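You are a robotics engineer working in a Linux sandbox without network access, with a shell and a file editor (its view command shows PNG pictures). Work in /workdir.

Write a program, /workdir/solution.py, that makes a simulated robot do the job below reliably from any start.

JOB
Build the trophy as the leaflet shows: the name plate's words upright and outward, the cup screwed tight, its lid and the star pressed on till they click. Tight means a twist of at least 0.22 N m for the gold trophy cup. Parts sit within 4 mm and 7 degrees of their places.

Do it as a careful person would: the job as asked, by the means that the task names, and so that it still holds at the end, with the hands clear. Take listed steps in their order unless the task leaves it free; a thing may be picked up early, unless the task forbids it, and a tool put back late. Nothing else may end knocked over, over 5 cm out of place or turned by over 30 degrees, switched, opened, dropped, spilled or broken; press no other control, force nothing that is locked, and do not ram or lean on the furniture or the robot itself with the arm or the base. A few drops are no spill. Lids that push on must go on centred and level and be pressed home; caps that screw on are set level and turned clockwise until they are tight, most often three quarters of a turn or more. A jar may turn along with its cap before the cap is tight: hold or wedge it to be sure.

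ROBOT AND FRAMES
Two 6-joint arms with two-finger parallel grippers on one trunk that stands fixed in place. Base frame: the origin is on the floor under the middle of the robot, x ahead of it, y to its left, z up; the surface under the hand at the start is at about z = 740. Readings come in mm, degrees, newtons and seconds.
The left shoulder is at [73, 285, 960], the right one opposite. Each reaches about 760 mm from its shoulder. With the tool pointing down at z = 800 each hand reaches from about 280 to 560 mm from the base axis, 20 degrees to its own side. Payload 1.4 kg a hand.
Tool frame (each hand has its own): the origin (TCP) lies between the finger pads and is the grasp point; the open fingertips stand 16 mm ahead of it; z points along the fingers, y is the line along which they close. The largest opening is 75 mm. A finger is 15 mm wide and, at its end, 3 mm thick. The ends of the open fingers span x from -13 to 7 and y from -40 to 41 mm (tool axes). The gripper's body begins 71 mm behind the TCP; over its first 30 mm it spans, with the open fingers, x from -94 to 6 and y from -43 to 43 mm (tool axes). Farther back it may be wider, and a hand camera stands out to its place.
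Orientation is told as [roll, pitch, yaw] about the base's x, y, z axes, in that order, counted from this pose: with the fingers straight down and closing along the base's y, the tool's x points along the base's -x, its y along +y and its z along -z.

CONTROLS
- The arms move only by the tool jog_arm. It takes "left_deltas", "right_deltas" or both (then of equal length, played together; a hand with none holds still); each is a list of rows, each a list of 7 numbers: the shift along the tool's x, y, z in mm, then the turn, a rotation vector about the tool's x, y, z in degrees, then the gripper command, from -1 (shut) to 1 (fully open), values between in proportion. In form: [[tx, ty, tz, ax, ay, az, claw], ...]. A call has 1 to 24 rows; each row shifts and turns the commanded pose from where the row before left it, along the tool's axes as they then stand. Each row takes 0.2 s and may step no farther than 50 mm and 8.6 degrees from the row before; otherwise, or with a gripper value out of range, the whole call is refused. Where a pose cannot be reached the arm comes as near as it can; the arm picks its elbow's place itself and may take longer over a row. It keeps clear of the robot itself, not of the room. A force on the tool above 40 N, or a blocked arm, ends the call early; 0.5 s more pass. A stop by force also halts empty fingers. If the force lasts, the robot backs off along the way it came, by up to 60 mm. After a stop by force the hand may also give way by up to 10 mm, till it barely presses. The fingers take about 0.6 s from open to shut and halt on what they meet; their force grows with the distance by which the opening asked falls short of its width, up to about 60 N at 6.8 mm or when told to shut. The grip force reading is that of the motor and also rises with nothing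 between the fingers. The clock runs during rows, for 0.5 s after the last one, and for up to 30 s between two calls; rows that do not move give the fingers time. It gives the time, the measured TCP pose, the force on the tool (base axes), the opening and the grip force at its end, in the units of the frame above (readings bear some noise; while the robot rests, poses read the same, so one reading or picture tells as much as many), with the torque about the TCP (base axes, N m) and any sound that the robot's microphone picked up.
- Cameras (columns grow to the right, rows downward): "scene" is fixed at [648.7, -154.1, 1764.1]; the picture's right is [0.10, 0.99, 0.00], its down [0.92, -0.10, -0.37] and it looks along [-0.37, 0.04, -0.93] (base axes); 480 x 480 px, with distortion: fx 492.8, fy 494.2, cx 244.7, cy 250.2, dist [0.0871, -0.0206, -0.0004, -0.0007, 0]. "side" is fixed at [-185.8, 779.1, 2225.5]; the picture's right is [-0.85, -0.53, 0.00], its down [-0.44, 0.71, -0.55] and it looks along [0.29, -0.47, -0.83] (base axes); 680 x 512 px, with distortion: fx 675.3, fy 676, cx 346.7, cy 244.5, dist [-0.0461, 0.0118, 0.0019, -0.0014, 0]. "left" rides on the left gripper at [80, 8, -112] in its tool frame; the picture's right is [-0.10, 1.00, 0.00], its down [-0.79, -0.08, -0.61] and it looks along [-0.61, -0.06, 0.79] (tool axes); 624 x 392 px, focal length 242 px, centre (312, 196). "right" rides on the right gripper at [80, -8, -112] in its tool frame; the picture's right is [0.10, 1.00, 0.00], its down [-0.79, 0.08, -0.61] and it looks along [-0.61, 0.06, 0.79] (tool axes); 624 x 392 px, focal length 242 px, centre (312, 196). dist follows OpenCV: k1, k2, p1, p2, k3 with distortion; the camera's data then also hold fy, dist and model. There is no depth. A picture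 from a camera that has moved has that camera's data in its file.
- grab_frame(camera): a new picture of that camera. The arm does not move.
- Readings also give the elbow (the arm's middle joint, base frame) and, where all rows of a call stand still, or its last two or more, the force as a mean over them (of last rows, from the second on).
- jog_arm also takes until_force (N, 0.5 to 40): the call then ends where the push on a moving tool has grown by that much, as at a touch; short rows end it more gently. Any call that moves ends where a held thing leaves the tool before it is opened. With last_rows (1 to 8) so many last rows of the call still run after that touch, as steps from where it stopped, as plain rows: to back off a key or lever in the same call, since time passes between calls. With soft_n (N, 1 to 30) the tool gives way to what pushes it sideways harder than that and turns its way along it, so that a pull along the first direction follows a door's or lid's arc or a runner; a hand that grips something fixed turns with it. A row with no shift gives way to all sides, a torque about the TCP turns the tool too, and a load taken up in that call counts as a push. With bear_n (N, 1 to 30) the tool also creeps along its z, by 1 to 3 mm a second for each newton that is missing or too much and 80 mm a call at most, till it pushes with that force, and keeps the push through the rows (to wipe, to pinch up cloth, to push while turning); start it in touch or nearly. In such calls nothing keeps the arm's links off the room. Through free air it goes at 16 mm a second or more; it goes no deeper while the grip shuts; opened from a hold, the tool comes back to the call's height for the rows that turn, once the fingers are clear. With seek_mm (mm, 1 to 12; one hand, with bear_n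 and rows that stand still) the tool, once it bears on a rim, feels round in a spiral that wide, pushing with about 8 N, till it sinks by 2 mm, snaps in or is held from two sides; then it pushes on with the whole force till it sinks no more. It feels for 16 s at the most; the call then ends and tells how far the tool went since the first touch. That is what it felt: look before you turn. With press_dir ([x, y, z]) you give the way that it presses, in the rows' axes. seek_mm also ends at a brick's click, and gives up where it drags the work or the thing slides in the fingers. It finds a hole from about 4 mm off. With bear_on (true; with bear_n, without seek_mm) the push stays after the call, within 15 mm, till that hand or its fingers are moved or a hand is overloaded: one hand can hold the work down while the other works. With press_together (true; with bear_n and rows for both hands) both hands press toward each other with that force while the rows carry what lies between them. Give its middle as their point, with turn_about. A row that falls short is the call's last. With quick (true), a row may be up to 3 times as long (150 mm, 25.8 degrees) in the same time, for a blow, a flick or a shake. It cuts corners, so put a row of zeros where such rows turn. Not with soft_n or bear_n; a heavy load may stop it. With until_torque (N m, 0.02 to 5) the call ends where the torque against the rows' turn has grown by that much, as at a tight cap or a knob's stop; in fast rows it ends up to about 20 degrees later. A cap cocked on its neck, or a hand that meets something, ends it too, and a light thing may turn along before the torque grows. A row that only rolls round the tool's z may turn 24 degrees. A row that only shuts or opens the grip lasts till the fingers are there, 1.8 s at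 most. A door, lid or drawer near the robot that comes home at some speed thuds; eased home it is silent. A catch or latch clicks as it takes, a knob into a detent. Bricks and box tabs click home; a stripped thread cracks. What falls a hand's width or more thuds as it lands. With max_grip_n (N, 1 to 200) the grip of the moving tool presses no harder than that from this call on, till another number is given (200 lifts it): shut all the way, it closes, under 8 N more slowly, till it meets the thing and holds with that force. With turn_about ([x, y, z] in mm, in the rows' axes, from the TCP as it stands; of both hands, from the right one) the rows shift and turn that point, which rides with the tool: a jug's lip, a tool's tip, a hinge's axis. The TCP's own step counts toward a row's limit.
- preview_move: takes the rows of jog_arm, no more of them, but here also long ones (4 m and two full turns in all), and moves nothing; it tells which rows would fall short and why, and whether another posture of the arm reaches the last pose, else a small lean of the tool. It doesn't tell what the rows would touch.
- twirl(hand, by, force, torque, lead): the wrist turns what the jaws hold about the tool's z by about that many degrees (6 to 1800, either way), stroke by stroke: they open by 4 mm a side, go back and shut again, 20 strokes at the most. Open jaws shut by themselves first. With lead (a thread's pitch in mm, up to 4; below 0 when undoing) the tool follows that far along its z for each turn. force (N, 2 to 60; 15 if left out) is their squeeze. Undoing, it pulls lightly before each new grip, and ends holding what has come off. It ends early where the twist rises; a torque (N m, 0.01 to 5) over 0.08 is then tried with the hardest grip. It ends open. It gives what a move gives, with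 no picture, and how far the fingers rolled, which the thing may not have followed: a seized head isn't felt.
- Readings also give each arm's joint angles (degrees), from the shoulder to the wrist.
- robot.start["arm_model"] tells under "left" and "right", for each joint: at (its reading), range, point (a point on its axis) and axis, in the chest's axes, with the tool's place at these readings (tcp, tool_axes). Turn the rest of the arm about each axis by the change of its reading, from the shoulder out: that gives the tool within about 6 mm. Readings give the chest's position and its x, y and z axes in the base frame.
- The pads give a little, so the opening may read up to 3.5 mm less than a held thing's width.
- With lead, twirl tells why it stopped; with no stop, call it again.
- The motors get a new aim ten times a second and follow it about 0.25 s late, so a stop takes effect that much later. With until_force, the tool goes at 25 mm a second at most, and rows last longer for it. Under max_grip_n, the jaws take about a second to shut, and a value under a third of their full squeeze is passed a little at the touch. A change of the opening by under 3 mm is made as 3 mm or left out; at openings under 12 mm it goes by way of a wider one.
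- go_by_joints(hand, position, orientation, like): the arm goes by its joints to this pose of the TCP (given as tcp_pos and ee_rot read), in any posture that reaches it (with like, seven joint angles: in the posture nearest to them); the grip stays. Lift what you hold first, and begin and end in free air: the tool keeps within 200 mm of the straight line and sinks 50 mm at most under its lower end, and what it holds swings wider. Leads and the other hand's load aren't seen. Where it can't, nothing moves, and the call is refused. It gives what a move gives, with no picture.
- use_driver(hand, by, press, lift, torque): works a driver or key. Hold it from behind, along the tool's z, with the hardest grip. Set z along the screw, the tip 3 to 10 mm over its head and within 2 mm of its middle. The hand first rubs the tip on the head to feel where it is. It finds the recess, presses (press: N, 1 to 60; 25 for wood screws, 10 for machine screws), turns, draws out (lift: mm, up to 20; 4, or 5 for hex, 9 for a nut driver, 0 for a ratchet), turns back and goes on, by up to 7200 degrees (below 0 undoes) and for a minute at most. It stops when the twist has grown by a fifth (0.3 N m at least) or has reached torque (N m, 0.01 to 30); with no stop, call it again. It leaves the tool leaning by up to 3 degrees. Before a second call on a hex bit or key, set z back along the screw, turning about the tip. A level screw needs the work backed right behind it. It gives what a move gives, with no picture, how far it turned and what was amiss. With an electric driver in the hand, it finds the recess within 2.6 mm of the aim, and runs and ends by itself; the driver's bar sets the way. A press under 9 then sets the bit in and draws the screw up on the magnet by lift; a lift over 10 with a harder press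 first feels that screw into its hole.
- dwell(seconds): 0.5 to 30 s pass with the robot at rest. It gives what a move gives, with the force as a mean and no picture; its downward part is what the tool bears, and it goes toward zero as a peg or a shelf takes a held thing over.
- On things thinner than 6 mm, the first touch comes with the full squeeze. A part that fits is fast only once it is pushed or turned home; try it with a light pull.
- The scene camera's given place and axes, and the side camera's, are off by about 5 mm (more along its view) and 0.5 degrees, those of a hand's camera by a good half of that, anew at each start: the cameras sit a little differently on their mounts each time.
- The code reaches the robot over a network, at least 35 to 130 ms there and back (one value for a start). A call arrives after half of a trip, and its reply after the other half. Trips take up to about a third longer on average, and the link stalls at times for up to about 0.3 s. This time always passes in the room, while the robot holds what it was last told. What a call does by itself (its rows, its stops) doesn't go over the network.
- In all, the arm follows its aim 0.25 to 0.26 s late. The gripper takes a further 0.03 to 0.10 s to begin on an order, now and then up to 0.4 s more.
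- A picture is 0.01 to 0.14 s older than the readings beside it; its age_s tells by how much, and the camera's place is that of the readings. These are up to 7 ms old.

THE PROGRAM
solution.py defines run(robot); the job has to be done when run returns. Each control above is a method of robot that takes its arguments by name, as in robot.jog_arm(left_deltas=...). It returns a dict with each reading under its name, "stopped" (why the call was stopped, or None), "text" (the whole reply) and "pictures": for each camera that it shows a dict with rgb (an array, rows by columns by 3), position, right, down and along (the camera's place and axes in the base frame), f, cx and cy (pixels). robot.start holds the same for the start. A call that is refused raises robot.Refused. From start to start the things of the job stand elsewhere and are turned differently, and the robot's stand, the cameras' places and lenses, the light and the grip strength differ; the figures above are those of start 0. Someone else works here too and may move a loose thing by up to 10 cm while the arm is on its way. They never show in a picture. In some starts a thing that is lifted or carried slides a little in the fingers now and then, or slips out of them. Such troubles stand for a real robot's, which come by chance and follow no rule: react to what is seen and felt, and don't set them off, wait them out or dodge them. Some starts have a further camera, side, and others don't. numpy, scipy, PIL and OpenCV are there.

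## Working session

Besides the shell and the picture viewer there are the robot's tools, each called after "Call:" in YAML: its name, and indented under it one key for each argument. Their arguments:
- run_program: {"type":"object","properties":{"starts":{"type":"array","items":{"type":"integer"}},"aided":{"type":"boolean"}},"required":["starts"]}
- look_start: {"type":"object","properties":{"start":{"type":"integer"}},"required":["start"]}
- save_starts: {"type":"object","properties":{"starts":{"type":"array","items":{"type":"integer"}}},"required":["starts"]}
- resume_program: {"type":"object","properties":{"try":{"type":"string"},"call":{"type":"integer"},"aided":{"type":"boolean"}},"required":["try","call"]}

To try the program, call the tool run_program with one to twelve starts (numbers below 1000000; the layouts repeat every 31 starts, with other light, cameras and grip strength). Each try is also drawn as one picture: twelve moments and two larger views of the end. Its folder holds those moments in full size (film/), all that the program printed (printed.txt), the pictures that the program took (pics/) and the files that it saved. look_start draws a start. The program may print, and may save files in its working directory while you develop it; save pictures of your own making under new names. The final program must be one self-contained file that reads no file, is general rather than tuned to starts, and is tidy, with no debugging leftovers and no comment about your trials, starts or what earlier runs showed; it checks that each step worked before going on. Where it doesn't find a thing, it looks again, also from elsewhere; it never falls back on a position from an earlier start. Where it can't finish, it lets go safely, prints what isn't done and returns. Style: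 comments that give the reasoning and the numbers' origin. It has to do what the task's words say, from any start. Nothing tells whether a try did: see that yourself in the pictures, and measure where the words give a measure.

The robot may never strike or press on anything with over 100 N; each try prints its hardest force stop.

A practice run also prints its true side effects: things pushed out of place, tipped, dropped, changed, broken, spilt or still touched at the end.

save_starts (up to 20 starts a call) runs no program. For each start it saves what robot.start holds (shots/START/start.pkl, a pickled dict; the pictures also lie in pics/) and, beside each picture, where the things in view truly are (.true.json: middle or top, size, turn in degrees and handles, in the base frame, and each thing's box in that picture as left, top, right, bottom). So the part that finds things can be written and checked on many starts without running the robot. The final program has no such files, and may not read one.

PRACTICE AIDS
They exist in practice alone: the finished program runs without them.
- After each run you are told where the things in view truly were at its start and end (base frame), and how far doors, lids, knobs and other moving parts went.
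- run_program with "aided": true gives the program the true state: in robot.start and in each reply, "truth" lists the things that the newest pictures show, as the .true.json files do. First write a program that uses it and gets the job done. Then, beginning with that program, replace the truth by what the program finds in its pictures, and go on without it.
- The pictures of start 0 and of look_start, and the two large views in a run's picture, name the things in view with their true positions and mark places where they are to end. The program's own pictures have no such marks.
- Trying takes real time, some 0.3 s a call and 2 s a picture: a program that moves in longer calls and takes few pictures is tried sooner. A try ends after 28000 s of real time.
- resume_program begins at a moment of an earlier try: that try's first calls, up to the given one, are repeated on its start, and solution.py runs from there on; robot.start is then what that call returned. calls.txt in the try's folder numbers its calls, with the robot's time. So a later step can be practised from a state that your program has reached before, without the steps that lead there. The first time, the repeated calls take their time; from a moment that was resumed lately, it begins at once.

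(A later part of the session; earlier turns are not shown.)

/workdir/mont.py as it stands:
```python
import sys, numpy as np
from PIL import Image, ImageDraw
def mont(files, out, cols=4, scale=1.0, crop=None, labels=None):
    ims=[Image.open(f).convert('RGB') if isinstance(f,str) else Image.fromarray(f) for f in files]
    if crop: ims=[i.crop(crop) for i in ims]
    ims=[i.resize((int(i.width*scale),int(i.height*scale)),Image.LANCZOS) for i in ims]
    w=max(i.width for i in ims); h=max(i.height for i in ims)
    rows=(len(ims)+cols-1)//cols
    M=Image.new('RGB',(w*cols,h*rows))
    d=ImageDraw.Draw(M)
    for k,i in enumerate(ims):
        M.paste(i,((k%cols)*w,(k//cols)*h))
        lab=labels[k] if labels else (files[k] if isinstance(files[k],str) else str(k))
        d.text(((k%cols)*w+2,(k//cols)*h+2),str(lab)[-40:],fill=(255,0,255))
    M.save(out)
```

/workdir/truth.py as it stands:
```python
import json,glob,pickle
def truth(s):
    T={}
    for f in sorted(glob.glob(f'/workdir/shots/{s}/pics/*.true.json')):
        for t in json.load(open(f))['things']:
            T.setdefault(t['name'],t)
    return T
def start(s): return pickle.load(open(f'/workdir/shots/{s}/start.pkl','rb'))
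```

```bash
cd /workdir; python3 -c "
from truth import *
import numpy as np
names=['trophy base','silver name plate','white marble drum','gold column dish','blue column','silver column top','gold cup stem','gold trophy cup','gold cup lid','red star']
print('   '+'  '.join('%-9s'%n.split()[-1] for n in names))
for s in range(31):
    T=truth(s); S=start(s)
    o=[]
    for n in names:
        c=np.array(T[n]['centre'][:2])
        o.append('%4d/%4d'%(np.linalg.norm(c-[60,300]),np.linalg.norm(c-[60,-300])))
    print('%2d'%s,'  '.join(o), S['left_tcp_pos'],S['right_tcp_pos'])
for s in range(31):
    S=start(s); print(s,S['chest position'],S['chest axes'][0],S['left_ee_rot'],S['right_ee_rot'],{k:(v['rgb'].shape[:2],round(v['f'])) for k,v in S['pictures'].items()}, S['pictures']['scene']['position'])
"
```

```text
   base       plate      drum       dish       column     top        stem       cup        lid        star     
 0  540/ 307   454/ 569   584/ 479   785/ 323   454/ 435   660/ 445   358/ 521   796/ 246   676/ 207   166/ 608 [273.7, 17.1, 968.5] [308.6, -250.0, 967.7]
 1  478/ 222   507/ 566   367/ 383   638/ 169   582/ 465   548/ 332   264/ 523   675/ 306   662/ 422   452/ 631 [272.3, 43.7, 1001.9] [306.8, -248.4, 1014.7]
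 2  444/ 394   482/ 575   533/ 727   745/ 334   587/ 466   896/ 461   230/ 546   572/ 312   720/ 422   638/ 434 [304.0, 145.9, 967.5] [295.8, -153.6, 967.3]
 3  503/ 587   640/ 699   584/ 541   743/ 512   374/ 635   878/ 503   357/ 687   544/ 393   806/ 595   446/ 688 [241.6, 488.6, 996.8] [280.1, -439.3, 966.2]
 4  467/ 289   418/ 599   348/ 572   745/ 402   244/ 761   550/ 444   198/ 502   578/ 366   399/ 407   504/ 508 [323.4, 265.9, 968.0] [299.3, -393.7, 963.6]
 5  618/ 669   560/ 777   460/ 489   589/ 434   457/ 768   647/ 545   366/ 670   435/ 603   787/ 494   367/ 529 [295.6, 154.2, 1017.1] [317.0, -109.6, 968.0]
 6  696/ 457   599/ 550   421/ 614   770/ 423   436/ 374   856/ 418   378/ 466   532/ 465   601/ 330   457/ 525 [271.5, 42.9, 968.2] [290.6, -162.6, 1025.0]
 7  578/ 493   701/ 721   472/ 675   666/ 434   689/ 580   774/ 316   584/ 398   555/ 603   410/ 416   502/ 377 [262.6, 72.6, 1003.7] [305.5, -132.5, 987.7]
 8  493/ 311   599/ 601   353/ 468   777/ 431   396/ 736   782/ 324   534/ 452   680/ 407   879/ 560   759/ 508 [265.9, 64.2, 968.8] [350.8, -187.4, 967.7]
 9  441/ 485   664/ 679   651/ 393   611/ 561   527/ 708   907/ 527   560/ 457   799/ 516   756/ 620   445/ 679 [317.8, 111.7, 967.6] [341.9, -194.1, 967.9]
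10  606/ 539   585/ 754   418/ 483   492/ 419   383/ 656   793/ 466   466/ 622   543/ 611   689/ 457   524/ 808 [308.9, 125.9, 968.3] [299.0, -146.1, 967.6]
11  433/ 403   408/ 666   293/ 579   334/ 510   501/ 841   721/ 388   416/ 516   679/ 509   486/ 564   316/ 365 [312.0, 237.4, 967.7] [296.7, -401.9, 965.4]
12  604/ 517   532/ 689   277/ 585   461/ 514   480/ 815   544/ 383   418/ 387   667/ 417   603/ 229   322/ 703 [253.0, 99.9, 1009.9] [321.5, -98.4, 967.7]
13  578/ 638   518/ 762   424/ 763   607/ 543   447/ 599   697/ 512   348/ 501   633/ 333   778/ 512   617/ 841 [238.0, 489.8, 966.0] [318.1, -103.6, 968.1]
14  572/ 437   446/ 582   363/ 662   468/ 265   500/ 702   317/ 415   445/ 443   678/ 361   406/ 350   349/ 498 [348.0, 191.8, 967.6] [324.9, -93.2, 968.1]
15  653/ 352   569/ 581   464/ 645   769/ 349   494/ 441   974/ 643   388/ 599   887/ 508   759/ 583   780/ 479 [266.7, 70.0, 967.6] [236.7, -492.3, 966.3]
16  567/ 629   361/ 608   610/ 502   755/ 529   406/ 397   760/ 675   522/ 436   627/ 404   522/ 516   325/ 415 [321.3, 103.7, 968.3] [258.6, -465.2, 1011.3]
17  451/ 597   626/ 713   667/ 520   796/ 590   525/ 439   458/ 387   606/ 530   762/ 302   759/ 384   377/ 421 [264.7, 65.8, 968.1] [362.7, -256.1, 967.5]
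18  442/ 445   499/ 758   391/ 539   592/ 520   361/ 641   695/ 490   604/ 664   520/ 562   681/ 378   316/ 771 [282.8, 173.2, 995.7] [320.0, -94.9, 968.4]
19  550/ 508   522/ 705   382/ 645   565/ 265   312/ 678   473/ 330   342/ 397   689/ 591   742/ 425   406/ 759 [301.8, 143.5, 967.1] [315.2, -106.2, 967.8]
20  578/ 556   385/ 596   272/ 588   728/ 320   423/ 745   636/ 327   459/ 416   578/ 373   673/ 451   479/ 488 [294.1, 158.4, 1015.3] [275.0, -443.3, 984.7]
21  515/ 413   600/ 685   492/ 703   785/ 488   591/ 539   741/ 374   547/ 588   931/ 561   661/ 448   698/ 611 [307.8, 127.9, 1003.7] [304.9, -133.6, 967.7]
22  456/ 547   740/ 644   511/ 417   428/ 314   704/ 450   782/ 342   595/ 689   621/ 191   614/ 293   594/ 563 [316.2, 107.7, 968.6] [336.6, -204.0, 967.4]
23  486/ 475   464/ 675   372/ 567   674/ 622   417/ 729   650/ 383   279/ 560   461/ 322   777/ 347   745/ 566 [300.8, 144.2, 1003.1] [315.0, -105.3, 968.1]
24  536/ 518   523/ 686   447/ 589   477/ 393   355/ 632   727/ 433   399/ 733   674/ 601   669/ 469   541/ 317 [372.8, 206.2, 968.0] [283.3, -431.0, 965.4]
25  445/ 469   559/ 701   509/ 603   567/ 387   415/ 763   683/ 449   350/ 613   649/ 550   854/ 556   283/ 675 [349.1, 188.2, 967.4] [276.7, -438.1, 965.6]
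26  522/ 549   601/ 738   679/ 610   788/ 528   402/ 670   748/ 437   384/ 588   641/ 460   568/ 334   534/ 427 [346.7, 188.9, 967.7] [313.7, -115.2, 993.8]
27  588/ 400   584/ 681   521/ 535   816/ 512   498/ 633   794/ 390   482/ 728   641/ 545   773/ 568   725/ 634 [304.0, 142.8, 967.1] [301.5, -143.5, 967.6]
28  422/ 366   362/ 702   269/ 608   483/ 481   569/ 525   540/ 245   169/ 612   703/ 460   639/ 266   562/ 357 [291.6, 160.1, 993.1] [312.3, -114.1, 967.6]
29  638/ 431   525/ 678   374/ 529   463/ 618   358/ 695   611/ 595   586/ 765   471/ 392   823/ 531   667/ 561 [265.5, 453.9, 967.4] [255.1, -468.4, 965.9]
30  598/ 478   560/ 790   481/ 695   682/ 611   409/ 652   494/ 623   333/ 680   621/ 637   788/ 461   469/ 835 [251.5, 471.3, 967.1] [317.4, -101.7, 968.2]
0 [0.2, -0.1, 960.0] [1.0, -0.0004, 0.0] [0.4, -0.7, -0.3] [0.8, -1.4, -0.1] {'scene': ((480, 480), 493), 'right': ((392, 624), 242), 'left': ((392, 624), 242), 'side': ((512, 680), 675)} [ 648.7 -154.1 1764.1]
1 [0.0, -0.1, 960.1] [1.0, -0.0004, 0.0] [-0.1, -1.0, -0.3] [0.7, -0.5, 0.0] {'scene': ((480, 480), 654), 'right': ((392, 624), 242), 'left': ((392, 624), 242), 'side': ((512, 680), 526)} [   5.3  -45.4 2113.2]
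2 [0.0, -0.1, 960.1] [1.0, -0.0004, 0.0] [0.1, -1.0, 0.0] [0.7, 0.0, 0.1] {'scene': ((480, 480), 447), 'right': ((392, 624), 242), 'left': ((392, 624), 242), 'side': ((512, 680), 675)} [ 167.1 -248.5 1863.7]
3 [0.1, -0.1, 960.1] [1.0, -0.0004, 0.0] [1.1, 0.3, 0.4] [-0.7, 0.9, -0.2] {'scene': ((480, 480), 406), 'right': ((392, 624), 242), 'left': ((392, 624), 242), 'side': ((512, 680), 675)} [ 183.5  145.8 1855.6]
4 [-0.1, 0.1, 960.1] [1.0, -0.0004, 0.0] [-0.9, -0.5, -0.3] [-0.6, 1.3, -0.2] {'scene': ((480, 480), 406), 'right': ((392, 624), 242), 'left': ((392, 624), 242), 'side': ((512, 680), 464)} [  98.6  -72.2 1821.2]
5 [0.1, -0.0, 960.1] [1.0, -0.0004, 0.0] [-0.8, -0.1, -0.1] [0.1, -0.8, 0.2] {'scene': ((480, 480), 451), 'right': ((392, 624), 242), 'left': ((392, 624), 242), 'side': ((512, 680), 675)} [ 497.    17.8 1760.9]
6 [0.1, -0.1, 959.9] [1.0, -0.0004, 0.0] [-0.1, -0.8, -0.4] [0.8, 0.0, 0.0] {'scene': ((480, 480), 489), 'right': ((392, 624), 242), 'left': ((392, 624), 242), 'side': ((512, 680), 624)} [ 574.2 -100.7 1750.3]
7 [0.0, -0.2, 960.0] [1.0, 0.0, 0.0] [-0.9, -0.1, -0.2] [0.9, -0.1, 0.1] {'scene': ((480, 480), 370), 'right': ((392, 624), 242), 'left': ((392, 624), 242), 'side': ((512, 680), 579)} [ 367.8 -162.5 1827.6]
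8 [-0.0, -0.2, 959.9] [1.0, -0.0004, 0.0] [-1.4, -0.4, -0.3] [-0.3, -1.0, 0.0] {'scene': ((480, 480), 588), 'right': ((392, 624), 242), 'left': ((392, 624), 242), 'side': ((512, 680), 497)} [ 785.5  148.4 2078.3]
9 [-0.1, 0.1, 959.9] [1.0, -0.0004, 0.0] [0.2, -0.9, 0.0] [0.7, 0.2, 0.1] {'scene': ((480, 480), 402), 'right': ((392, 624), 242), 'left': ((392, 624), 242), 'side': ((512, 680), 573)} [ 660.9  129.4 1717.8]
10 [0.0, 0.1, 960.0] [1.0, -0.0004, 0.0] [-0.9, -0.4, -0.3] [0.7, 0.2, 0.1] {'scene': ((480, 480), 467), 'right': ((392, 624), 242), 'left': ((392, 624), 242), 'side': ((512, 680), 675)} [ 333.1 -308.3 1743.7]
11 [0.1, -0.1, 960.1] [1.0, -0.0004, 0.0] [1.0, 1.3, -0.3] [-0.3, 0.7, -0.2] {'scene': ((480, 480), 401), 'right': ((392, 624), 242), 'left': ((392, 624), 242), 'side': ((512, 680), 526)} [ 210.2 -107.  1823.2]
12 [-0.0, 0.1, 960.0] [1.0, -0.0004, 0.0] [-0.9, 0.0, -0.2] [-0.1, -1.0, 0.3] {'scene': ((480, 480), 654), 'right': ((392, 624), 242), 'left': ((392, 624), 242), 'side': ((512, 680), 597)} [ 560.2   52.  2121.4]
13 [-0.1, 0.0, 959.8] [1.0, -0.0004, 0.0] [1.2, 0.6, 0.2] [0.3, -0.6, 0.3] {'scene': ((480, 480), 466), 'right': ((392, 624), 242), 'left': ((392, 624), 242), 'side': ((512, 680), 600)} [ 313.4 -135.6 1787. ]
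14 [0.1, 0.1, 960.0] [1.0, -0.0004, 0.0] [0.3, -0.9, -0.1] [0.4, -1.6, 0.1] {'scene': ((480, 480), 654), 'right': ((392, 624), 242), 'left': ((392, 624), 242), 'side': ((512, 680), 629)} [ 602.3  180.4 2050.6]
15 [-0.1, 0.1, 960.1] [1.0, 0.0, 0.0] [-0.1, -0.9, -0.2] [-0.6, 0.8, -0.3] {'scene': ((480, 480), 429), 'right': ((392, 624), 242), 'left': ((392, 624), 242), 'side': ((512, 680), 521)} [ 175.5 -343.7 1753. ]
16 [0.0, -0.1, 959.9] [1.0, 0.0002, 0.0] [0.3, -1.1, 0.0] [-0.6, 0.1, -0.3] {'scene': ((480, 480), 447), 'right': ((392, 624), 242), 'left': ((392, 624), 242), 'side': ((512, 680), 653)} [ 463.2 -342.2 1749. ]
17 [0.1, 0.2, 960.0] [1.0, -0.0004, 0.0] [-1.1, -0.2, -0.2] [-0.6, -1.0, 0.0] {'scene': ((480, 480), 654), 'right': ((392, 624), 242), 'left': ((392, 624), 242), 'side': ((512, 680), 614)} [  58.4   85.1 2074.8]
18 [0.1, 0.1, 960.0] [1.0, 0.0, 0.0] [0.2, 0.9, -0.1] [1.2, -0.4, 0.1] {'scene': ((480, 480), 498), 'right': ((392, 624), 242), 'left': ((392, 624), 242), 'side': ((512, 680), 597)} [ 472.6  -64.1 1772.2]
19 [-0.1, 0.1, 959.9] [1.0, -0.0004, 0.0] [0.5, 0.2, -0.2] [1.0, -0.2, 0.2] {'scene': ((480, 480), 494), 'right': ((392, 624), 242), 'left': ((392, 624), 242), 'side': ((512, 680), 547)} [ 269.6  197.1 1766.3]
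20 [0.0, -0.1, 959.9] [1.0, -0.0004, 0.0] [-0.9, -0.4, -0.1] [-0.8, 0.6, -0.1] {'scene': ((480, 480), 440), 'right': ((392, 624), 242), 'left': ((392, 624), 242), 'side': ((512, 680), 591)} [ 173.  -349.8 1733.3]
21 [-0.1, -0.1, 960.1] [1.0, -0.0004, 0.0] [-1.0, -0.2, -0.3] [0.8, 0.0, 0.1] {'scene': ((480, 480), 447), 'right': ((392, 624), 242), 'left': ((392, 624), 242), 'side': ((512, 680), 644)} [ 597.7   42.3 1774.9]
22 [-0.1, 0.0, 960.1] [1.0, 0.0, 0.0] [-1.0, -0.4, -0.2] [0.6, 0.0, 0.2] {'scene': ((480, 480), 627), 'right': ((392, 624), 242), 'left': ((392, 624), 242), 'side': ((512, 680), 644)} [ 846.3 -192.1 2034.3]
23 [0.1, 0.1, 960.1] [1.0, -0.0004, 0.0] [-1.1, -0.4, -0.1] [-1.1, 0.5, 0.4] {'scene': ((480, 480), 416), 'right': ((392, 624), 242), 'left': ((392, 624), 242), 'side': ((512, 680), 611)} [ 382.6 -276.5 1760. ]
24 [-0.1, 0.0, 959.9] [1.0, 0.0, 0.0] [0.5, -0.7, 0.1] [-1.0, 0.7, -0.3] {'scene': ((480, 480), 613), 'right': ((392, 624), 242), 'left': ((392, 624), 242), 'side': ((512, 680), 561)} [ 213.7 -356.  2081.7]
25 [-0.1, -0.1, 960.1] [1.0, -0.0004, 0.0] [0.5, -0.5, -0.2] [-0.8, 0.9, -0.3] {'scene': ((480, 480), 473), 'right': ((392, 624), 242), 'left': ((392, 624), 242), 'side': ((512, 680), 477)} [ 256.2 -219.5 1768.1]
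26 [-0.1, -0.1, 959.8] [1.0, -0.0004, 0.0] [0.0, -0.3, -0.2] [1.2, -0.6, 0.2] {'scene': ((480, 480), 456), 'right': ((392, 624), 242), 'left': ((392, 624), 242), 'side': ((512, 680), 675)} [ 546.1 -212.4 1718.3]
27 [-0.1, 0.0, 959.9] [1.0, -0.0004, 0.0] [0.3, -0.7, -0.2] [0.8, -0.2, 0.0] {'scene': ((480, 480), 502), 'right': ((392, 624), 242), 'left': ((392, 624), 242), 'side': ((512, 680), 675)} [ 540.5   35.1 1760.7]
28 [0.0, 0.0, 960.0] [1.0, -0.0004, 0.0] [-0.9, 0.1, -0.1] [0.6, 0.1, 0.1] {'scene': ((480, 480), 457), 'right': ((392, 624), 242), 'left': ((392, 624), 242), 'side': ((512, 680), 549)} [ 219.6  279.4 1773.8]
29 [0.1, -0.0, 960.1] [1.0, -0.0004, 0.0] [-0.3, 0.7, 0.1] [-0.7, 1.0, -0.3] {'scene': ((480, 480), 397), 'right': ((392, 624), 242), 'left': ((392, 624), 242), 'side': ((512, 680), 615)} [ 221.5  -90.4 1840.1]
30 [-0.0, 0.2, 959.9] [1.0, 0.0, 0.0] [-0.1, 0.5, 0.2] [0.7, -0.1, 0.1] {'scene': ((480, 480), 449), 'right': ((392, 624), 242), 'left': ((392, 624), 242), 'side': ((512, 680), 630)} [ 316.5 -161.4 1806.4]
```

Call:
look_start:
  start: 1

```text
clock: 0.0
left_tcp_pos: [272.3, 43.7, 1001.9]
left_ee_rot: [-0.1, -1.0, -0.3]
left_contact_force: [-0.9, 0.2, 0.3]
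left_torque: [0.01, 0.01, 0.03]
left_opening: 74.9
left_gripper_force: 0.1
left_joint angles: [45.3, 19.8, 0.0, 76.1, 83.3, 90.6, 45.1]
left_elbow: [137.0, 221.9, 1207.9]
right_tcp_pos: [306.8, -248.4, 1014.7]
right_ee_rot: [0.7, -0.5, 0.0]
right_contact_force: [0.4, -1.1, -0.7]
right_torque: [0.02, 0.02, -0.02]
right_opening: 74.9
right_gripper_force: 0.1
right_joint angles: [9.7, 5.0, 0.0, 91.4, 83.1, 89.4, 9.7]
right_elbow: [102.1, -293.0, 1223.0]
chest position: [0.0, -0.1, 960.1]
chest axes: [[1.0, -0.0004, 0.0], [0.0004, 1.0, 0.0], [0.0, 0.0, 1.0]]
pictures: runs/003_start1/pics/000_scene.png, runs/003_start1/pics/000_right.png, runs/003_start1/pics/000_left.png, runs/003_start1/pics/000_side.png
```

```bash
cd /workdir; cat > kin.py <<'E'
import numpy as np
from scipy.spatial.transform import Rotation as Rot
DOWN=np.diag([-1.,1.,-1.])
J=[0,1,3,4,5,6]
def rot_of(rpy): return Rot.from_euler('xyz',rpy,degrees=True).as_matrix()@DOWN
def rpy_of(R): return Rot.from_matrix(R@DOWN).as_euler('xyz',degrees=True)
def axrot(a,t):
    K=np.array([[0,-a[2],a[1]],[a[2],0,-a[0]],[-a[1],a[0],0]])
    return np.eye(3)+np.sin(t)*K+(1-np.cos(t))*K@K
class Arm:
    def __init__(s,start,side):
        m=start['arm_model'][side]
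        s.q0=np.array(m['at'])[J]; s.lim=np.array(m['range'])[J]
        s.pt=np.array(m['point'])[J]+[0,0,960.]
        s.ax=np.array(m['axis'])[J]; s.ax/=np.linalg.norm(s.ax,axis=1)[:,None]
        s.p0=np.array(m['tcp'])+[0,0,960.]
        s.R0=Rot.from_matrix(np.array(m['tool_axes']).T).as_matrix()
    def chain(s,q):
        R=np.eye(3); t=np.zeros(3); P=[];A=[]
        for k in range(6):
            P.append(R@s.pt[k]+t); A.append(R@s.ax[k])
            r=axrot(s.ax[k],np.radians(q[k]-s.q0[k]))
            t=t+R@(s.pt[k]-r@s.pt[k]); R=R@r
        return R@s.p0+t,R@s.R0,np.array(P),np.array(A)
    def fk(s,q): return s.chain(q)[:2]
    def ik(s,p,R,q,it=40):
        q=np.array(q,float)
        for _ in range(it):
            pp,RR,P,A=s.chain(q)
            e=np.r_[p-pp,200*Rot.from_matrix(R@RR.T).as_rotvec()]
            if np.abs(e).max()<1e-2: break
            Jm=np.vstack([np.cross(A,pp-P).T,200*A.T])
            d=np.linalg.solve(Jm.T@Jm+25*np.eye(6),Jm.T@e)
            d*=min(1,0.4/np.abs(d).max())
            q=np.clip(q+np.degrees(d),s.lim[:,0],s.lim[:,1])
        return q,np.linalg.norm(e)
E
python3 -c "
from truth import *; from kin import *
np.set_printoptions(precision=2,suppress=True,linewidth=150)
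for st in [0,1,3]:
  S=start(st)
  for side in ['left','right']:
    a=Arm(S,side)
    p,R,P,A=a.chain([0,0,90,90,90,0]); print(side,p,rpy_of(R)); 
    if st==0: print(np.c_[P,A])
    p,R=a.fk(np.array(S[side+'_joint angles'])[J]); print(p-S[side+'_tcp_pos'],rpy_of(R)-S[side+'_ee_rot'])
S=start(0)
for side in ['left','right']:
    R=rot_of(S[side+'_ee_rot']); p=np.array(S[side+'_tcp_pos']); c=S['pictures'][side]
    print(R.T@(c['position']-p),R.T@c['right'],R.T@c['down'],R.T@c['along'])
for st in range(8):
  S=start(st)
  for side in ['left','right']:
    R=rot_of(S[side+'_ee_rot']); p=np.array(S[side+'_tcp_pos']); c=S['pictures'][side]
    print(side,R.T@(c['position']-p),Rot.from_matrix(R.T@np.c_[c['right'],c['down'],c['along']]).as_rotvec(degrees=True),c['f'],c['cx'],c['cy'],c.keys()-{'rgb','position','right','down','along','f','cx','cy','age_s'})
"
```

```text
left [ 281.04  300.06 1043.7 ] [ 0. -0. -0.]
[[  60.    300.    919.1     0.      0.     -1.  ]
 [  80.04  299.99  960.      0.      1.      0.  ]
 [  80.03  300.03 1223.93    0.      1.     -0.  ]
 [ 325.02  299.98 1284.02    0.      1.     -0.  ]
 [ 364.53  300.01 1210.01    1.      0.      0.  ]
 [ 325.04  300.03 1174.71   -0.      0.      1.  ]]
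[ 0.    0.02 -0.16] [-0.08  0.05 -0.  ]
right [ 280.96 -300.01 1043.7 ] [-0.   -0.    0.01]
[[  60.   -300.    919.1     0.      0.      1.  ]
 [  79.97 -299.95  960.     -0.      1.      0.  ]
 [  80.06 -299.95 1223.98   -0.      1.     -0.  ]
 [ 324.98 -299.98 1284.     -0.      1.     -0.  ]
 [ 364.46 -299.94 1209.91   -1.     -0.     -0.  ]
 [ 325.03 -300.01 1174.66    0.      0.     -1.  ]]
[0.52 0.29 0.05] [ 0.05 -0.08  0.11]
left [ 281.    299.97 1043.71] [-0.  0.  0.]
[ 0.04 -0.14 -0.05] [-0.04  0.01  0.11]
right [ 280.95 -299.98 1043.66] [-0.  0.  0.]
[-0.1  -0.1  -0.01] [-0.03  0.11  0.  ]
left [ 281.02  299.95 1043.65] [ 0.01  0.   -0.01]
[-0.04  0.09 -0.2 ] [-0.07  0.02 -0.  ]
right [ 281.03 -299.98 1043.74] [-0.  0.  0.]
[ 0.02  0.18 -0.18] [-0.05  0.04  0.  ]
[  79.59    8.65 -111.12] [-0.1  1.  -0. ] [-0.79 -0.08 -0.61] [-0.61 -0.06  0.79]
[  79.97   -7.88 -112.01] [ 0.1  1.  -0. ] [-0.79  0.08 -0.61] [-0.61  0.06  0.79]
left [  79.59    8.65 -111.12] [-28.45 -31.24  91.87] 241.9 312.0 196.0 set()
right [  79.97   -7.88 -112.01] [-30.66 -27.62  81.16] 241.9 312.0 196.0 set()
left [  80.91    7.47 -111.14] [-28.46 -31.36  91.77] 241.9 312.0 196.0 set()
right [  79.92   -7.73 -112.5 ] [-30.58 -27.69  81.14] 241.9 312.0 196.0 set()
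left [  79.37    8.79 -111.09] [-28.38 -31.46  91.78] 241.9 312.0 196.0 set()
right [  80.22   -7.79 -112.5 ] [-30.49 -27.75  81.15] 241.9 312.0 196.0 set()
left [  80.75    7.2  -111.26] [-28.42 -31.39  91.57] 241.9 312.0 196.0 set()
right [  80.15   -7.94 -112.07] [-30.52 -27.74  80.91] 241.9 312.0 196.0 set()
left [  79.89    8.43 -111.15] [-28.41 -31.34  91.79] 241.9 312.0 196.0 set()
right [  80.35   -7.55 -112.33] [-30.49 -27.76  81.17] 241.9 312.0 196.0 set()
left [  79.82    7.31 -111.25] [-28.41 -31.35  91.67] 241.9 312.0 196.0 set()
right [  79.97   -7.92 -112.24] [-30.57 -27.69  80.92] 241.9 312.0 196.0 set()
left [  80.12    8.94 -111.05] [-28.49 -31.41  91.69] 241.9 312.0 196.0 set()
right [  80.1    -7.63 -112.52] [-30.53 -27.72  81.02] 241.9 312.0 196.0 set()
left [  80.14    8.48 -111.09] [-28.47 -31.45  91.82] 241.9 312.0 196.0 set()
right [  80.22   -7.8  -112.38] [-30.62 -27.74  81.12] 241.9 312.0 196.0 set()
```

```bash
cd /workdir; cat > kin2.py <<'E'
import numpy as np
from scipy.spatial.transform import Rotation as Rot
DOWN=np.diag([-1.,1.,-1.])
J=[0,1,3,4,5,6]
def rot_of(rpy): return Rot.from_euler('xyz',rpy,degrees=True).as_matrix()@DOWN
def rpy_of(R): return Rot.from_matrix(R@DOWN).as_euler('xyz',degrees=True)
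def Rx(a): c,s=np.cos(np.radians(a)),np.sin(np.radians(a)); return np.array([[1,0,0],[0,c,-s],[0,s,c]])
def Ry(a): c,s=np.cos(np.radians(a)),np.sin(np.radians(a)); return np.array([[c,0,s],[0,1,0],[-s,0,c]])
def Rz(a): c,s=np.cos(np.radians(a)),np.sin(np.radians(a)); return np.array([[c,-s,0],[s,c,0],[0,0,1]])
LIM=np.array([[-148,173],[-88,118],[2,175],[-88,88],[2,178],[-118,118]],float)
SG={'left':1,'right':-1}
def chain(side,q):
    s=SG[side]
    R=Rz(-s*q[0]); p=np.array([60,300*s,960.]); P=[p];A=[np.array([0,0,-s])]
    p=p+R@[20,0,0]; P.append(p); A.append(R[:,1])
    R=R@Ry(q[1]); p=p+R@[0,0,264]; P.append(p); A.append(R[:,1])
    R=R@Ry(q[2]-90); p=p+R@[245,0,60]; P.append(p); A.append(R[:,1])
    R=R@Ry(q[3]-90); p=p+R@[0,0,-74]; P.append(p); A.append(s*R[:,0])
    R=R@Rx(s*(q[4]-90)); P.append(p); A.append(s*R[:,2])
    R=R@Rz(s*q[5]); p=p+R@[-44,0,-166.3]
    return p,R@DOWN,np.array(P),np.array(A)
def fk(side,q): return chain(side,q)[:2]
def ik(side,p,R):
    s=SG[side]; B=R@DOWN
    W=p-B@[-44,0,-166.3]-[60,300*s,960]
    az=np.degrees(np.arctan2(W[1],W[0]))
    M=Rz(-az)@B
    pitch,sw,roll=Rot.from_matrix(M).as_euler('YXZ',degrees=True)
    w=Rz(-az)@W+Ry(pitch)@[0,0,74]-[20,0,0]
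    d=np.hypot(w[0],w[2]); l1=264; l2=np.hypot(245,60)
    if d>=l1+l2 or d<60: return None
    a=np.degrees(np.arccos((l1*l1+d*d-l2*l2)/(2*l1*d)))
    q2=np.degrees(np.arctan2(w[0],w[2]))-a
    e=np.degrees(np.arccos((d*d-l1*l1-l2*l2)/(2*l1*l2)))
    q3=e+np.degrees(np.arctan2(60,245))
    return np.array([-s*az,q2,q3,pitch-q2-q3+180,90+s*sw,s*roll])
def margin(q): return -1e9 if q is None else min((q-LIM[:,0]).min(),(LIM[:,1]-q).min())
E
python3 -c "
from truth import *; import kin; from kin2 import *
np.set_printoptions(precision=2,suppress=True,linewidth=150)
S=start(0); rng=np.random.default_rng(0)
for side in ['left','right']:
    a=kin.Arm(S,side)
    for k in range(4):
        q=rng.uniform([-40,0,40,-20,40,-100],[60,60,120,80,140,100])
        p,R=a.fk(q); p2,R2=fk(side,q); print(np.abs(p-p2).max().round(2),np.abs(R-R2).max().round(4),ik(side,p2,R2)-q)
# reach table
for z in [750,800,850,900,950,1000,1050]:
    o=[]
    for tilt in [0,10,20,30,40,50,60,90]:
        ok=[r for r in range(100,900,5) if (lambda q: q is not None and margin(q)>2 and q[2]>30)(ik('left',np.array([60+r,300,z]),Ry(-tilt)@DOWN))]
        o.append('%d:%d-%d'%(tilt,min(ok),max(ok)) if ok else '-')
    print(z,o)
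"
```

```text
0.03 0.0001 [ 0. -0.  0. -0.  0.  0.]
0.09 0.0001 [ 0.  0.  0. -0.  0. -0.]
0.04 0.0 [ 0.  0. -0.  0. -0.  0.]
0.05 0.0 [ 0. -0.  0. -0.  0. -0.]
0.04 0.0001 [ 0.  0.  0. -0.  0.  0.]
0.06 0.0001 [ 0.  0. -0.  0.  0.  0.]
0.04 0.0001 [-0. -0.  0.  0. -0. -0.]
0.05 0.0001 [ 0. -0.  0. -0. -0.  0.]
750 ['0:100-485', '10:110-525', '20:150-570', '30:195-610', '40:235-650', '50:270-685', '60:335-710', '90:595-740']
800 ['0:100-480', '10:100-520', '20:110-565', '30:165-605', '40:220-645', '50:270-685', '60:300-715', '90:575-755']
850 ['0:100-470', '10:100-510', '20:100-550', '30:100-595', '40:120-640', '50:230-680', '60:290-710', '90:540-765']
900 ['0:100-445', '10:100-495', '20:100-535', '30:100-580', '40:100-625', '50:140-670', '60:185-705', '90:480-770']
950 ['0:100-410', '10:100-470', '20:100-515', '30:100-560', '40:100-610', '50:110-650', '60:160-695', '90:350-770']
1000 ['0:110-335', '10:100-425', '20:100-485', '30:100-535', '40:100-585', '50:100-630', '60:125-675', '90:305-760']
1050 ['-', '10:170-340', '20:115-445', '30:100-500', '40:100-550', '50:100-600', '60:125-650', '90:225-750']
```

```bash
cd /workdir; cat > ex1.py <<'E'
import os, pickle, time
np.set_printoptions(precision=1,suppress=True,linewidth=150)
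LOG=[]
def pose(r,h): return np.array(r[h+'_tcp_pos']),rot_of(r[h+'_ee_rot'])
def keep(tag,r):
    LOG.append((tag,r))
def tool(side,p,tilt,roll=0):
    az=np.degrees(np.arctan2(p[1]-300*SG[side],p[0]-60))
    return Rz(az)@Ry(-tilt)@Rz(roll)@DOWN
def go(robot,h,p,R,tag,pic=True):
    p=np.array(p,float); q=ik(h,p,R)
    print(tag,'q',q)
    if margin(q)<1: print('  skip'); return
    try:
        r=robot.go_by_joints(hand=h,position=list(map(float,p)),orientation=list(map(float,rpy_of(R))))
    except robot.Refused as e:
        print('refused',e); return
    pp,RR=pose(r,h)
    print('  err',pp-p,Rot.from_matrix(RR@R.T).as_rotvec(degrees=True),'F',r[h+'_contact_force'],r['stopped'],r['clock'])
    keep(tag,r)
    if pic:
        r=robot.grab_frame(camera=h); keep(tag+'_pic',r)
    return r
def run(robot):
    print(os.getcwd(),os.listdir('.'),[a for a in dir(robot) if not a.startswith('_')])
    T={t['name']:t for t in robot.start['truth']} if isinstance(robot.start['truth'],list) else robot.start['truth']
    print(T.keys())
    r=go(robot,'right',[250,-450,980],tool('right',[250,-450],10),'park')
    print(r['text'],r.keys())
    for y,z in [(80,900),(80,960),(-30,900)]:
        go(robot,'left',[600,y+30,z+50],Rz(-15)@Ry(-35)@DOWN,'leaflet')
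    go(robot,'left',[450,150,950],tool('left',[450,150],10),'via',False)
    go(robot,'left',[440,110,830],tool('left',[440,110],15),'plate')
    go(robot,'left',[370,119,820],tool('left',[370,119],0),'stem')
    go(robot,'left',[370,119,820],tool('left',[370,119],25),'stem')
    go(robot,'left',[226,285,800],tool('left',[226,285],0),'star')
    go(robot,'left',[250,285,800],tool('left',[226,285],-20),'star')
    go(robot,'left',[226,285,780],tool('left',[226,285],15,60),'star')
    go(robot,'left',[280,300,980],tool('left',[280,300],10),'park',False)
    for n in ['gold trophy cup','gold cup lid','gold column dish']:
        c=np.array(T[n]['centre']); top=T[n]['foot_top_z'][1]
        go(robot,'right',[c[0],c[1],top+45],tool('right',c,0),n)
        go(robot,'right',[c[0],c[1],top+45],tool('right',c,25),n)
        go(robot,'right',[c[0],c[1],900],tool('right',c,10),'up',False)
    r=robot.jog_arm(right_deltas=[[0,0,0,0,0,0,1]]); print(r['text'], r['pictures'].keys()); keep('jog',r)
    r=robot.jog_arm(right_deltas=[[0,0,-10,0,0,0,1]]); print(r['text']); keep('jog',r)
    r=robot.jog_arm(right_deltas=[[0,0,-10,0,0,0,1]]); print(r['text']); keep('jog',r)
    r=robot.preview_move(right_deltas=[[0,0,-10,0,0,0,1]]); print(r['text'],r.keys())
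    pickle.dump(LOG,open('log.pkl','wb'))
E
cat kin2.py ex1.py > solution.py
```

```text
(no output)
```

Call:
run_program:
  starts: [0]
  aided: true

```text
start 0: the program ran to its end; ended at 22 s after 36 calls; force stops 0; side effects: none; picture: runs/004_start0/film.png
truly, at the start (base frame, mm): trophy base middle [336.0, -165.0, 824.0], turned -98.0 degrees; silver name plate middle [467.0, 98.0, 763.0], turned -94.0 degrees; white marble drum middle [492.0, -93.0, 749.0], turned -76.0 degrees; gold column dish middle [357.0, -427.0, 746.0], turned -138.0 degrees; blue column middle [388.0, -14.0, 775.0], turned -54.0 degrees; silver column top middle [494.0, -198.0, 748.0], turned 39.0 degrees; gold cup stem middle [370.0, 119.0, 754.0], turned 31.0 degrees; gold trophy cup middle [231.0, -478.0, 769.0], turned -164.0 degrees; gold cup lid middle [263.0, -345.0, 755.0], turned -144.0 degrees; red star middle [226.0, 285.0, 746.0], turned -9.0 degrees; parts stand middle [466.0, 73.0, 747.0], turned -94.0 degrees; leaflet middle [663.0, -20.0, 873.0], turned -90.0 degrees
truly, at the end (base frame, mm): trophy base middle [336.0, -165.0, 824.0], turned -98.0 degrees; silver name plate middle [467.0, 98.0, 763.0], turned -94.0 degrees; white marble drum middle [492.0, -93.0, 749.0], turned -76.0 degrees; gold column dish middle [357.0, -427.0, 746.0], turned -138.0 degrees; blue column middle [388.0, -14.0, 775.0], turned -54.0 degrees; silver column top middle [494.0, -198.0, 748.0], turned 39.0 degrees; gold cup stem middle [370.0, 119.0, 754.0], turned 31.0 degrees; gold trophy cup middle [231.0, -478.0, 769.0], turned -164.0 degrees; gold cup lid middle [263.0, -345.0, 755.0], turned -144.0 degrees; red star middle [226.0,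 285.0, 746.0], turned -9.0 degrees; parts stand middle [466.0, 73.0, 747.0], turned -94.0 degrees; ribbon spool middle [710.0, -620.0, 754.0], turned -83.0 degrees
6  49.6  90.   -0. ]
  err [-1.8  1.8 -6.9] [0.3 0.9 0.2] F [-0.2, -0.5, -0.1] None 19.9
clock: 20.6
left_tcp_pos: [280.4, 300.3, 977.1]
left_ee_rot: [0.3, -9.8, 0.0]
left_contact_force: [-0.7, -0.1, -0.7]
left_mean force: [-0.6, -0.48, -0.47]
left_torque: [-0.03, -0.07, 0.0]
left_opening: 75.0
left_gripper_force: 0.0
left_joint angles: [0.1, -10.8, 0.0, 114.1, 66.9, 90.3, 0.1]
left_elbow: [29.9, 300.2, 1219.0]
right_tcp_pos: [355.3, -425.4, 893.1]
right_ee_rot: [-0.1, -9.2, -23.0]
right_contact_force: [-0.9, 0.9, -1.5]
right_mean force: [0.09, 0.02, -0.36]
right_torque: [0.0, -0.02, 0.01]
right_opening: 75.0
right_gripper_force: 0.0
right_joint angles: [-23.0, 14.5, 0.0, 107.3, 49.0, 90.1, 0.0]
right_elbow: [139.0, -334.0, 1215.9]
right joints allow a turn about the tool's z of: [120.0, -120.0]
chest position: [0.2, -0.1, 960.0]
chest axes: [[1.0, 0.0, 0.0], [0.0, 1.0, 0.0], [0.0, 0.0, 1.0]] dict_keys([])
clock: 21.4
left_tcp_pos: [280.4, 300.3, 977.1]
left_ee_rot: [0.3, -9.8, 0.0]
left_contact_force: [-0.7, 0.2, -0.9]
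left_torque: [0.0, -0.04, 0.02]
left_opening: 75.0
left_gripper_force: 0.1
left_joint angles: [0.1, -10.8, 0.0, 114.1, 66.9, 90.3, 0.1]
left_elbow: [29.9, 300.2, 1219.0]
right_tcp_pos: [353.9, -424.5, 903.1]
right_ee_rot: [-0.1, -9.0, -22.9]
right_contact_force: [-0.7, 0.5, -1.1]
right_torque: [-0.02, -0.02, 0.03]
right_opening: 75.0
right_gripper_force: 0.0
right_joint angles: [-22.9, 13.6, 0.0, 106.0, 51.3, 90.1, 0.0]
right_elbow: [136.0, -332.0, 1216.8]
right joints allow a turn about the tool's z of: [120.0, -120.0]
chest position: [0.2, -0.1, 960.0]
chest axes: [[1.0, 0.0, 0.0], [0.0, 1.0, 0.0], [0.0, 0.0, 1.0]]
clock: 22.1
left_tcp_pos: [280.4, 300.3, 977.2]
left_ee_rot: [0.3, -9.8, 0.0]
left_contact_force: [-0.4, 0.7, -0.8]
left_torque: [0.0, -0.01, -0.01]
left_opening: 75.0
left_gripper_force: 0.1
left_joint angles: [0.1, -10.8, 0.0, 114.1, 66.9, 90.3, 0.1]
left_elbow: [29.9, 300.2, 1219.0]
right_tcp_pos: [353.5, -425.0, 913.3]
right_ee_rot: [-0.1, -9.2, -23.0]
right_contact_force: [0.4, 0.5, -0.5]
right_torque: [-0.05, 0.0, -0.04]
right_opening: 75.0
right_gripper_force: 0.0
right_joint angles: [-23.0, 12.9, 0.0, 104.6, 53.3, 90.1, 0.0]
right_elbow: [133.1, -331.0, 1217.1]
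right joints allow a turn about the tool's z of: [120.0, -120.0]
chest position: [0.2, -0.1, 960.0]
chest axes: [[1.0, 0.0, 0.0], [0.0, 1.0, 0.0], [0.0, 0.0, 1.0]]
every row is in reach dict_keys(['stopped', 'text', 'every row is in reach', 'truth', 'pictures'])
```

```bash
cd /workdir; ls -R runs/004_start0 | head -80; head -c 5000 runs/004_start0/printed.txt; cat runs/004_start0/calls.txt | head -10
```

```text
runs/004_start0:
calls.txt
film
film.png
log.pkl
pics
printed.txt
solution.py

runs/004_start0/film:
00_0s.png
01_0s.png
02_5s.png
03_5s.png
04_11s.png
05_11s.png
06_16s.png
07_16s.png
08_22s.png
09_22s.png
10_22s.png
11_22s.png

runs/004_start0/pics:
000_left.json
000_left.png
000_right.json
000_right.png
000_scene.json
000_scene.png
000_side.json
000_side.png
002_right.json
002_right.png
004_left.json
004_left.png
007_left.json
007_left.png
010_left.json
010_left.png
012_left.json
012_left.png
014_left.json
014_left.png
016_left.json
016_left.png
021_right.json
021_right.png
023_right.json
023_right.png
026_right.json
026_right.png
028_right.json
028_right.png
032_right.json
032_right.png
034_right.json
034_right.png
/workdir/runs/004_start0 ['.link', 'solution.py', 'printed.txt', 'pics'] ['Refused', 'start']
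dict_keys(['trophy base', 'silver name plate', 'white marble drum', 'gold column dish', 'blue column', 'silver column top', 'gold cup stem', 'gold trophy cup', 'gold cup lid', 'red star', 'parts stand', 'leaflet'])
park q [-38.3  -6.2 109.6  66.7  90.   -0. ]
  err [ 1.3 -0.7  0.1] [0.3 0.4 0.2] F [1.9, 0.0, -0.7] None 1.3
taken dict_keys(['stopped', 'text', 'taken', 'truth', 'pictures'])
leaflet q [19.9 50.  44.  51.1 92.8  4. ]
  err [0.3 4.5 7.6] [-0.8  0.   0.5] F [0.6, -0.5, 1.4] None 2.5
leaflet q None
  skip
leaflet q None
  skip
via q [21.  34.  66.2 69.8 90.  -0. ]
  err [ 1.7  3.2 -5.7] [0.6 0.2 0.8] F [3.8, -1.2, 0.7] None 3.5
plate q [26.6 35.7 91.7 37.7 90.   0. ]
  err [ 5.7 -0.1  9.4] [-0.2 -1.3  0.5] F [0.3, 0.4, 0.8] None 4.6
stem q [30.3 36.5 93.6 49.9 90.   0. ]
  err [5.4 0.9 4.4] [-0.3 -1.2  0.3] F [-0.9, 1.4, -0.2] None 5.5
stem q [ 30.3  17.4 124.5  13.2  90.    0. ]
  err [ 2.6  0.  -1.2] [0.2 0.3 0.2] F [2.0, -1.2, -0.6] None 6.6
star q [  5.2   3.7 146.6  29.7  90.    0. ]
  err [ 3.4  0.5 -0.3] [ 0.8 -0.1  0.2] F [1.7, -1.9, -0.9] None 7.7
star q [  4.7  27.4 123.2  49.5  90.1  -0.4]
  err [-0.9  0.3  1.4] [ 0.3 -0.5 -0.1] F [-0.5, 0.0, 0.1] None 8.8
star q [ -9.6  -8.3 165.8   8.   86.2  45.7]
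refused it found no way there; nothing moved
park q [ -0.  -11.  113.6  67.4  90.    0. ]
  err [ 0.   0.2 -3.6] [ 0.3  0.3 -0. ] F [-1.7, 0.3, -1.2] None 10.0
gold trophy cup q [-46.1  12.6 123.4  44.   90.   -0. ]
  err [ 1.9 -2.2  2.8] [-0.9 -0.3  0.6] F [1.8, 0.0, 0.4] None 11.0
gold trophy cup q [-46.1  -9.6 147.3  17.3  90.    0. ]
  err [-0.5  0.6 -0.5] [0.9 0.7 0.8] F [1.3, -2.6, -0.5] None 12.1
up q [-46.1  -2.4 124.5  47.9  90.    0. ]
  err [-0.4  0.8 -1. ] [-0.6 -0.1  0.1] F [-0.1, 1.1, -0.4] None 13.1
gold cup lid q [-12.5   9.  135.7  35.3  90.   -0. ]
  err [ 2.6 -1.   3.1] [-0.3 -0.7 -1.1] F [0.4, -0.7, 1.5] None 14.3
gold cup lid q [-12.5 -14.2 158.7  10.5  90.    0. ]
  err [-3.4  0.5 -0.7] [ 0.7  1.2 -0.1] F [1.1, 0.0, -0.5] None 15.3
up q [-12.5 -11.2 132.2  49.   90.    0. ]
  err [-0.9  0.5 -1.9] [-0.2 -0.3 -0. ] F [-0.2, -0.3, -2.0] None 16.4
gold column dish q [-23.2  32.3 106.7  40.9  90.   -0. ]
  err [1.7 0.8 2.6] [-0.6 -0.7  0.3] F [-1.9, 1.1, 1.0] None 17.7
gold column dish q [-23.2  14.6 135.3   5.   90.   -0. ]
  err [-1.   1.6 -2.9] [0.5 0.8 0.3] F [1.7, -0.7, -0.7] None 18.8
up q [-23.2  13.8 106.6  49.6  90.   -0. ]
  err [-1.8  1.8 -6.9] [0.3 0.9 0.2] F [-0.2, -0.5, -0.1] None 19.9
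clock: 20.6
left_tcp_pos: [280.4, 300.3, 977.1]
left_ee_rot: [0.3, -9.8, 0.0]
left_contact_force: [-0.7, -0.1, -0.7]
left_mean force: [-0.6, -0.48, -0.47]
left_torque: [-0.03, -0.07, 0.0]
left_opening: 75.0
left_gripper_force: 0.0
left_joint angles: [0.1, -10.8, 0.0, 114.1, 66.9, 90.3, 0.1]
left_elbow: [29.9, 300.2, 1219.0]
right_tcp_pos: [355.3, -425.4, 893.1]
right_ee_rot: [-0.1, -9.2, -23.0]
right_contact_force: [-0.9, 0.9, -1.5]
right_mean force: [0.09, 0.02, -0.36]
right_torque: [0.0, -0.02, 0.01]
right_opening: 75.0
right_gripper_force: 0.0
right_joint angles: [-23.0, 14.5, 0.0, 107.3, 49.0, 90.1, 0.0]
right_elbow: [139.0, -334.0, 1215.9]
right joints allow a turn about the tool's z of: [120.0, -120.0]
chest position: [0.2, -0.1, 960.0]
chest axes: [[1.0, 0.0, 0.0], [0.0, 1.0, 0.0], [0.0, 0.0, 1.0]] dict_keys([])
clock: 21.4
left_tcp_pos: [280.4, 300.3, 977.1]
left_ee_rot: [0.3, -9.8, 0.0]
left_contact_force: [-0.7, 0.2, -0.9]
left_torque: [0.0, -0.04, 0.02]
left_opening: 75.0
left_gripper_force: 0.1
left_joint angles: [0.1, -10.8, 0.0, 114.1, 66.9, 90.3, 0.1]
left_elbow: [29.9, 300.2, 1219.0]
right_tcp_pos: [353.9, -424.5, 903.1]
right_ee_rot: [-0.1, -9.0, -22.9]
right_contact_force: [-0.7, 0.5, -1.1]
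right_torque: [-0.02, -0.02, 0.03]
right_opening: 75.0
right_gripper_force: 0.0
right_joint angles: [-22.9, 13.6, 0.0, 106.0, 51.3, 90.1, 0.0]
right_elbow: [136.0, -332.0, 1216.8]
right joints allow a turn about the tool's z of: [120.0, -120.0]
chest position: [0.2, -0.1, 960.0]
chest axes: [[1.0, 0.0, 0.0], [0.0, 1.0, 0.0], [0.0, 0.0, 1.0]]
clock: 22.1
left_tcp_pos: [280.4, 300.3, 977.2]
left_ee_rot: [0.3, -9.8, 0.0]
left_contact_force: [-0.4, 0.7, -0.8]
left_torque: [0.0, -0.01, -0.01]
left_opening: 75.0
left_gripper_force: 0.1
left_joint angles: [0.1, -10.8, 0.0, 114.1, 66.9, 90.3, 0.1]
left_elbow: [29.9, 300.2, 1219.0]
right_tcp_pos: [353.5, -425.0, 913.3]
right_ee_rot: [-0.1, -9.2, -23.0]
right_contact_force: [0.4, 0.5, -0.5]
right_torque: [-0.05, 0.0, -0.04]
right_opening: 75.0
right_gripper_force: 0.0
right_joint angles: [-23.0, 12.9, 0.0, 104.6, 53.3, 90.1, 0.0]
right_elbow: [133.1, -331.0, 1217.1]
right joints allow a turn about the tool's z of: [120.0, -120.0]
chest position: [0.2, -0.1, 960.0]
chest axes: [[1.0, 0.0, 0.0], [0.0, 1.0, 0.0], [0.0, 0.0, 1.0]]
every row is in reach dict_keys(['stopped', 'text', 'every row is in reach', 'truth', 'pictures'])
1 1.3 s go_by_joints
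2 1.4 s grab_frame
3 2.5 s go_by_joints
4 2.5 s grab_frame
5 3.5 s go_by_joints
6 4.6 s go_by_joints
7 4.6 s grab_frame
8 5.5 s go_by_joints
9 5.5 s grab_frame
10 6.6 s go_by_joints
```

```bash
cd /workdir; python3 -c "
from mont import mont
d='runs/004_start0/pics/'
mont([d+'004_left.png'],'tmp/a.png',1,2.5)
mont([d+f for f in ['007_left.png','010_left.png','012_left.png','014_left.png','021_right.png','023_right.png','026_right.png','028_right.png','032_right.png']],'tmp/b.png',3,1.0)
"
```

```text
(no output)
```

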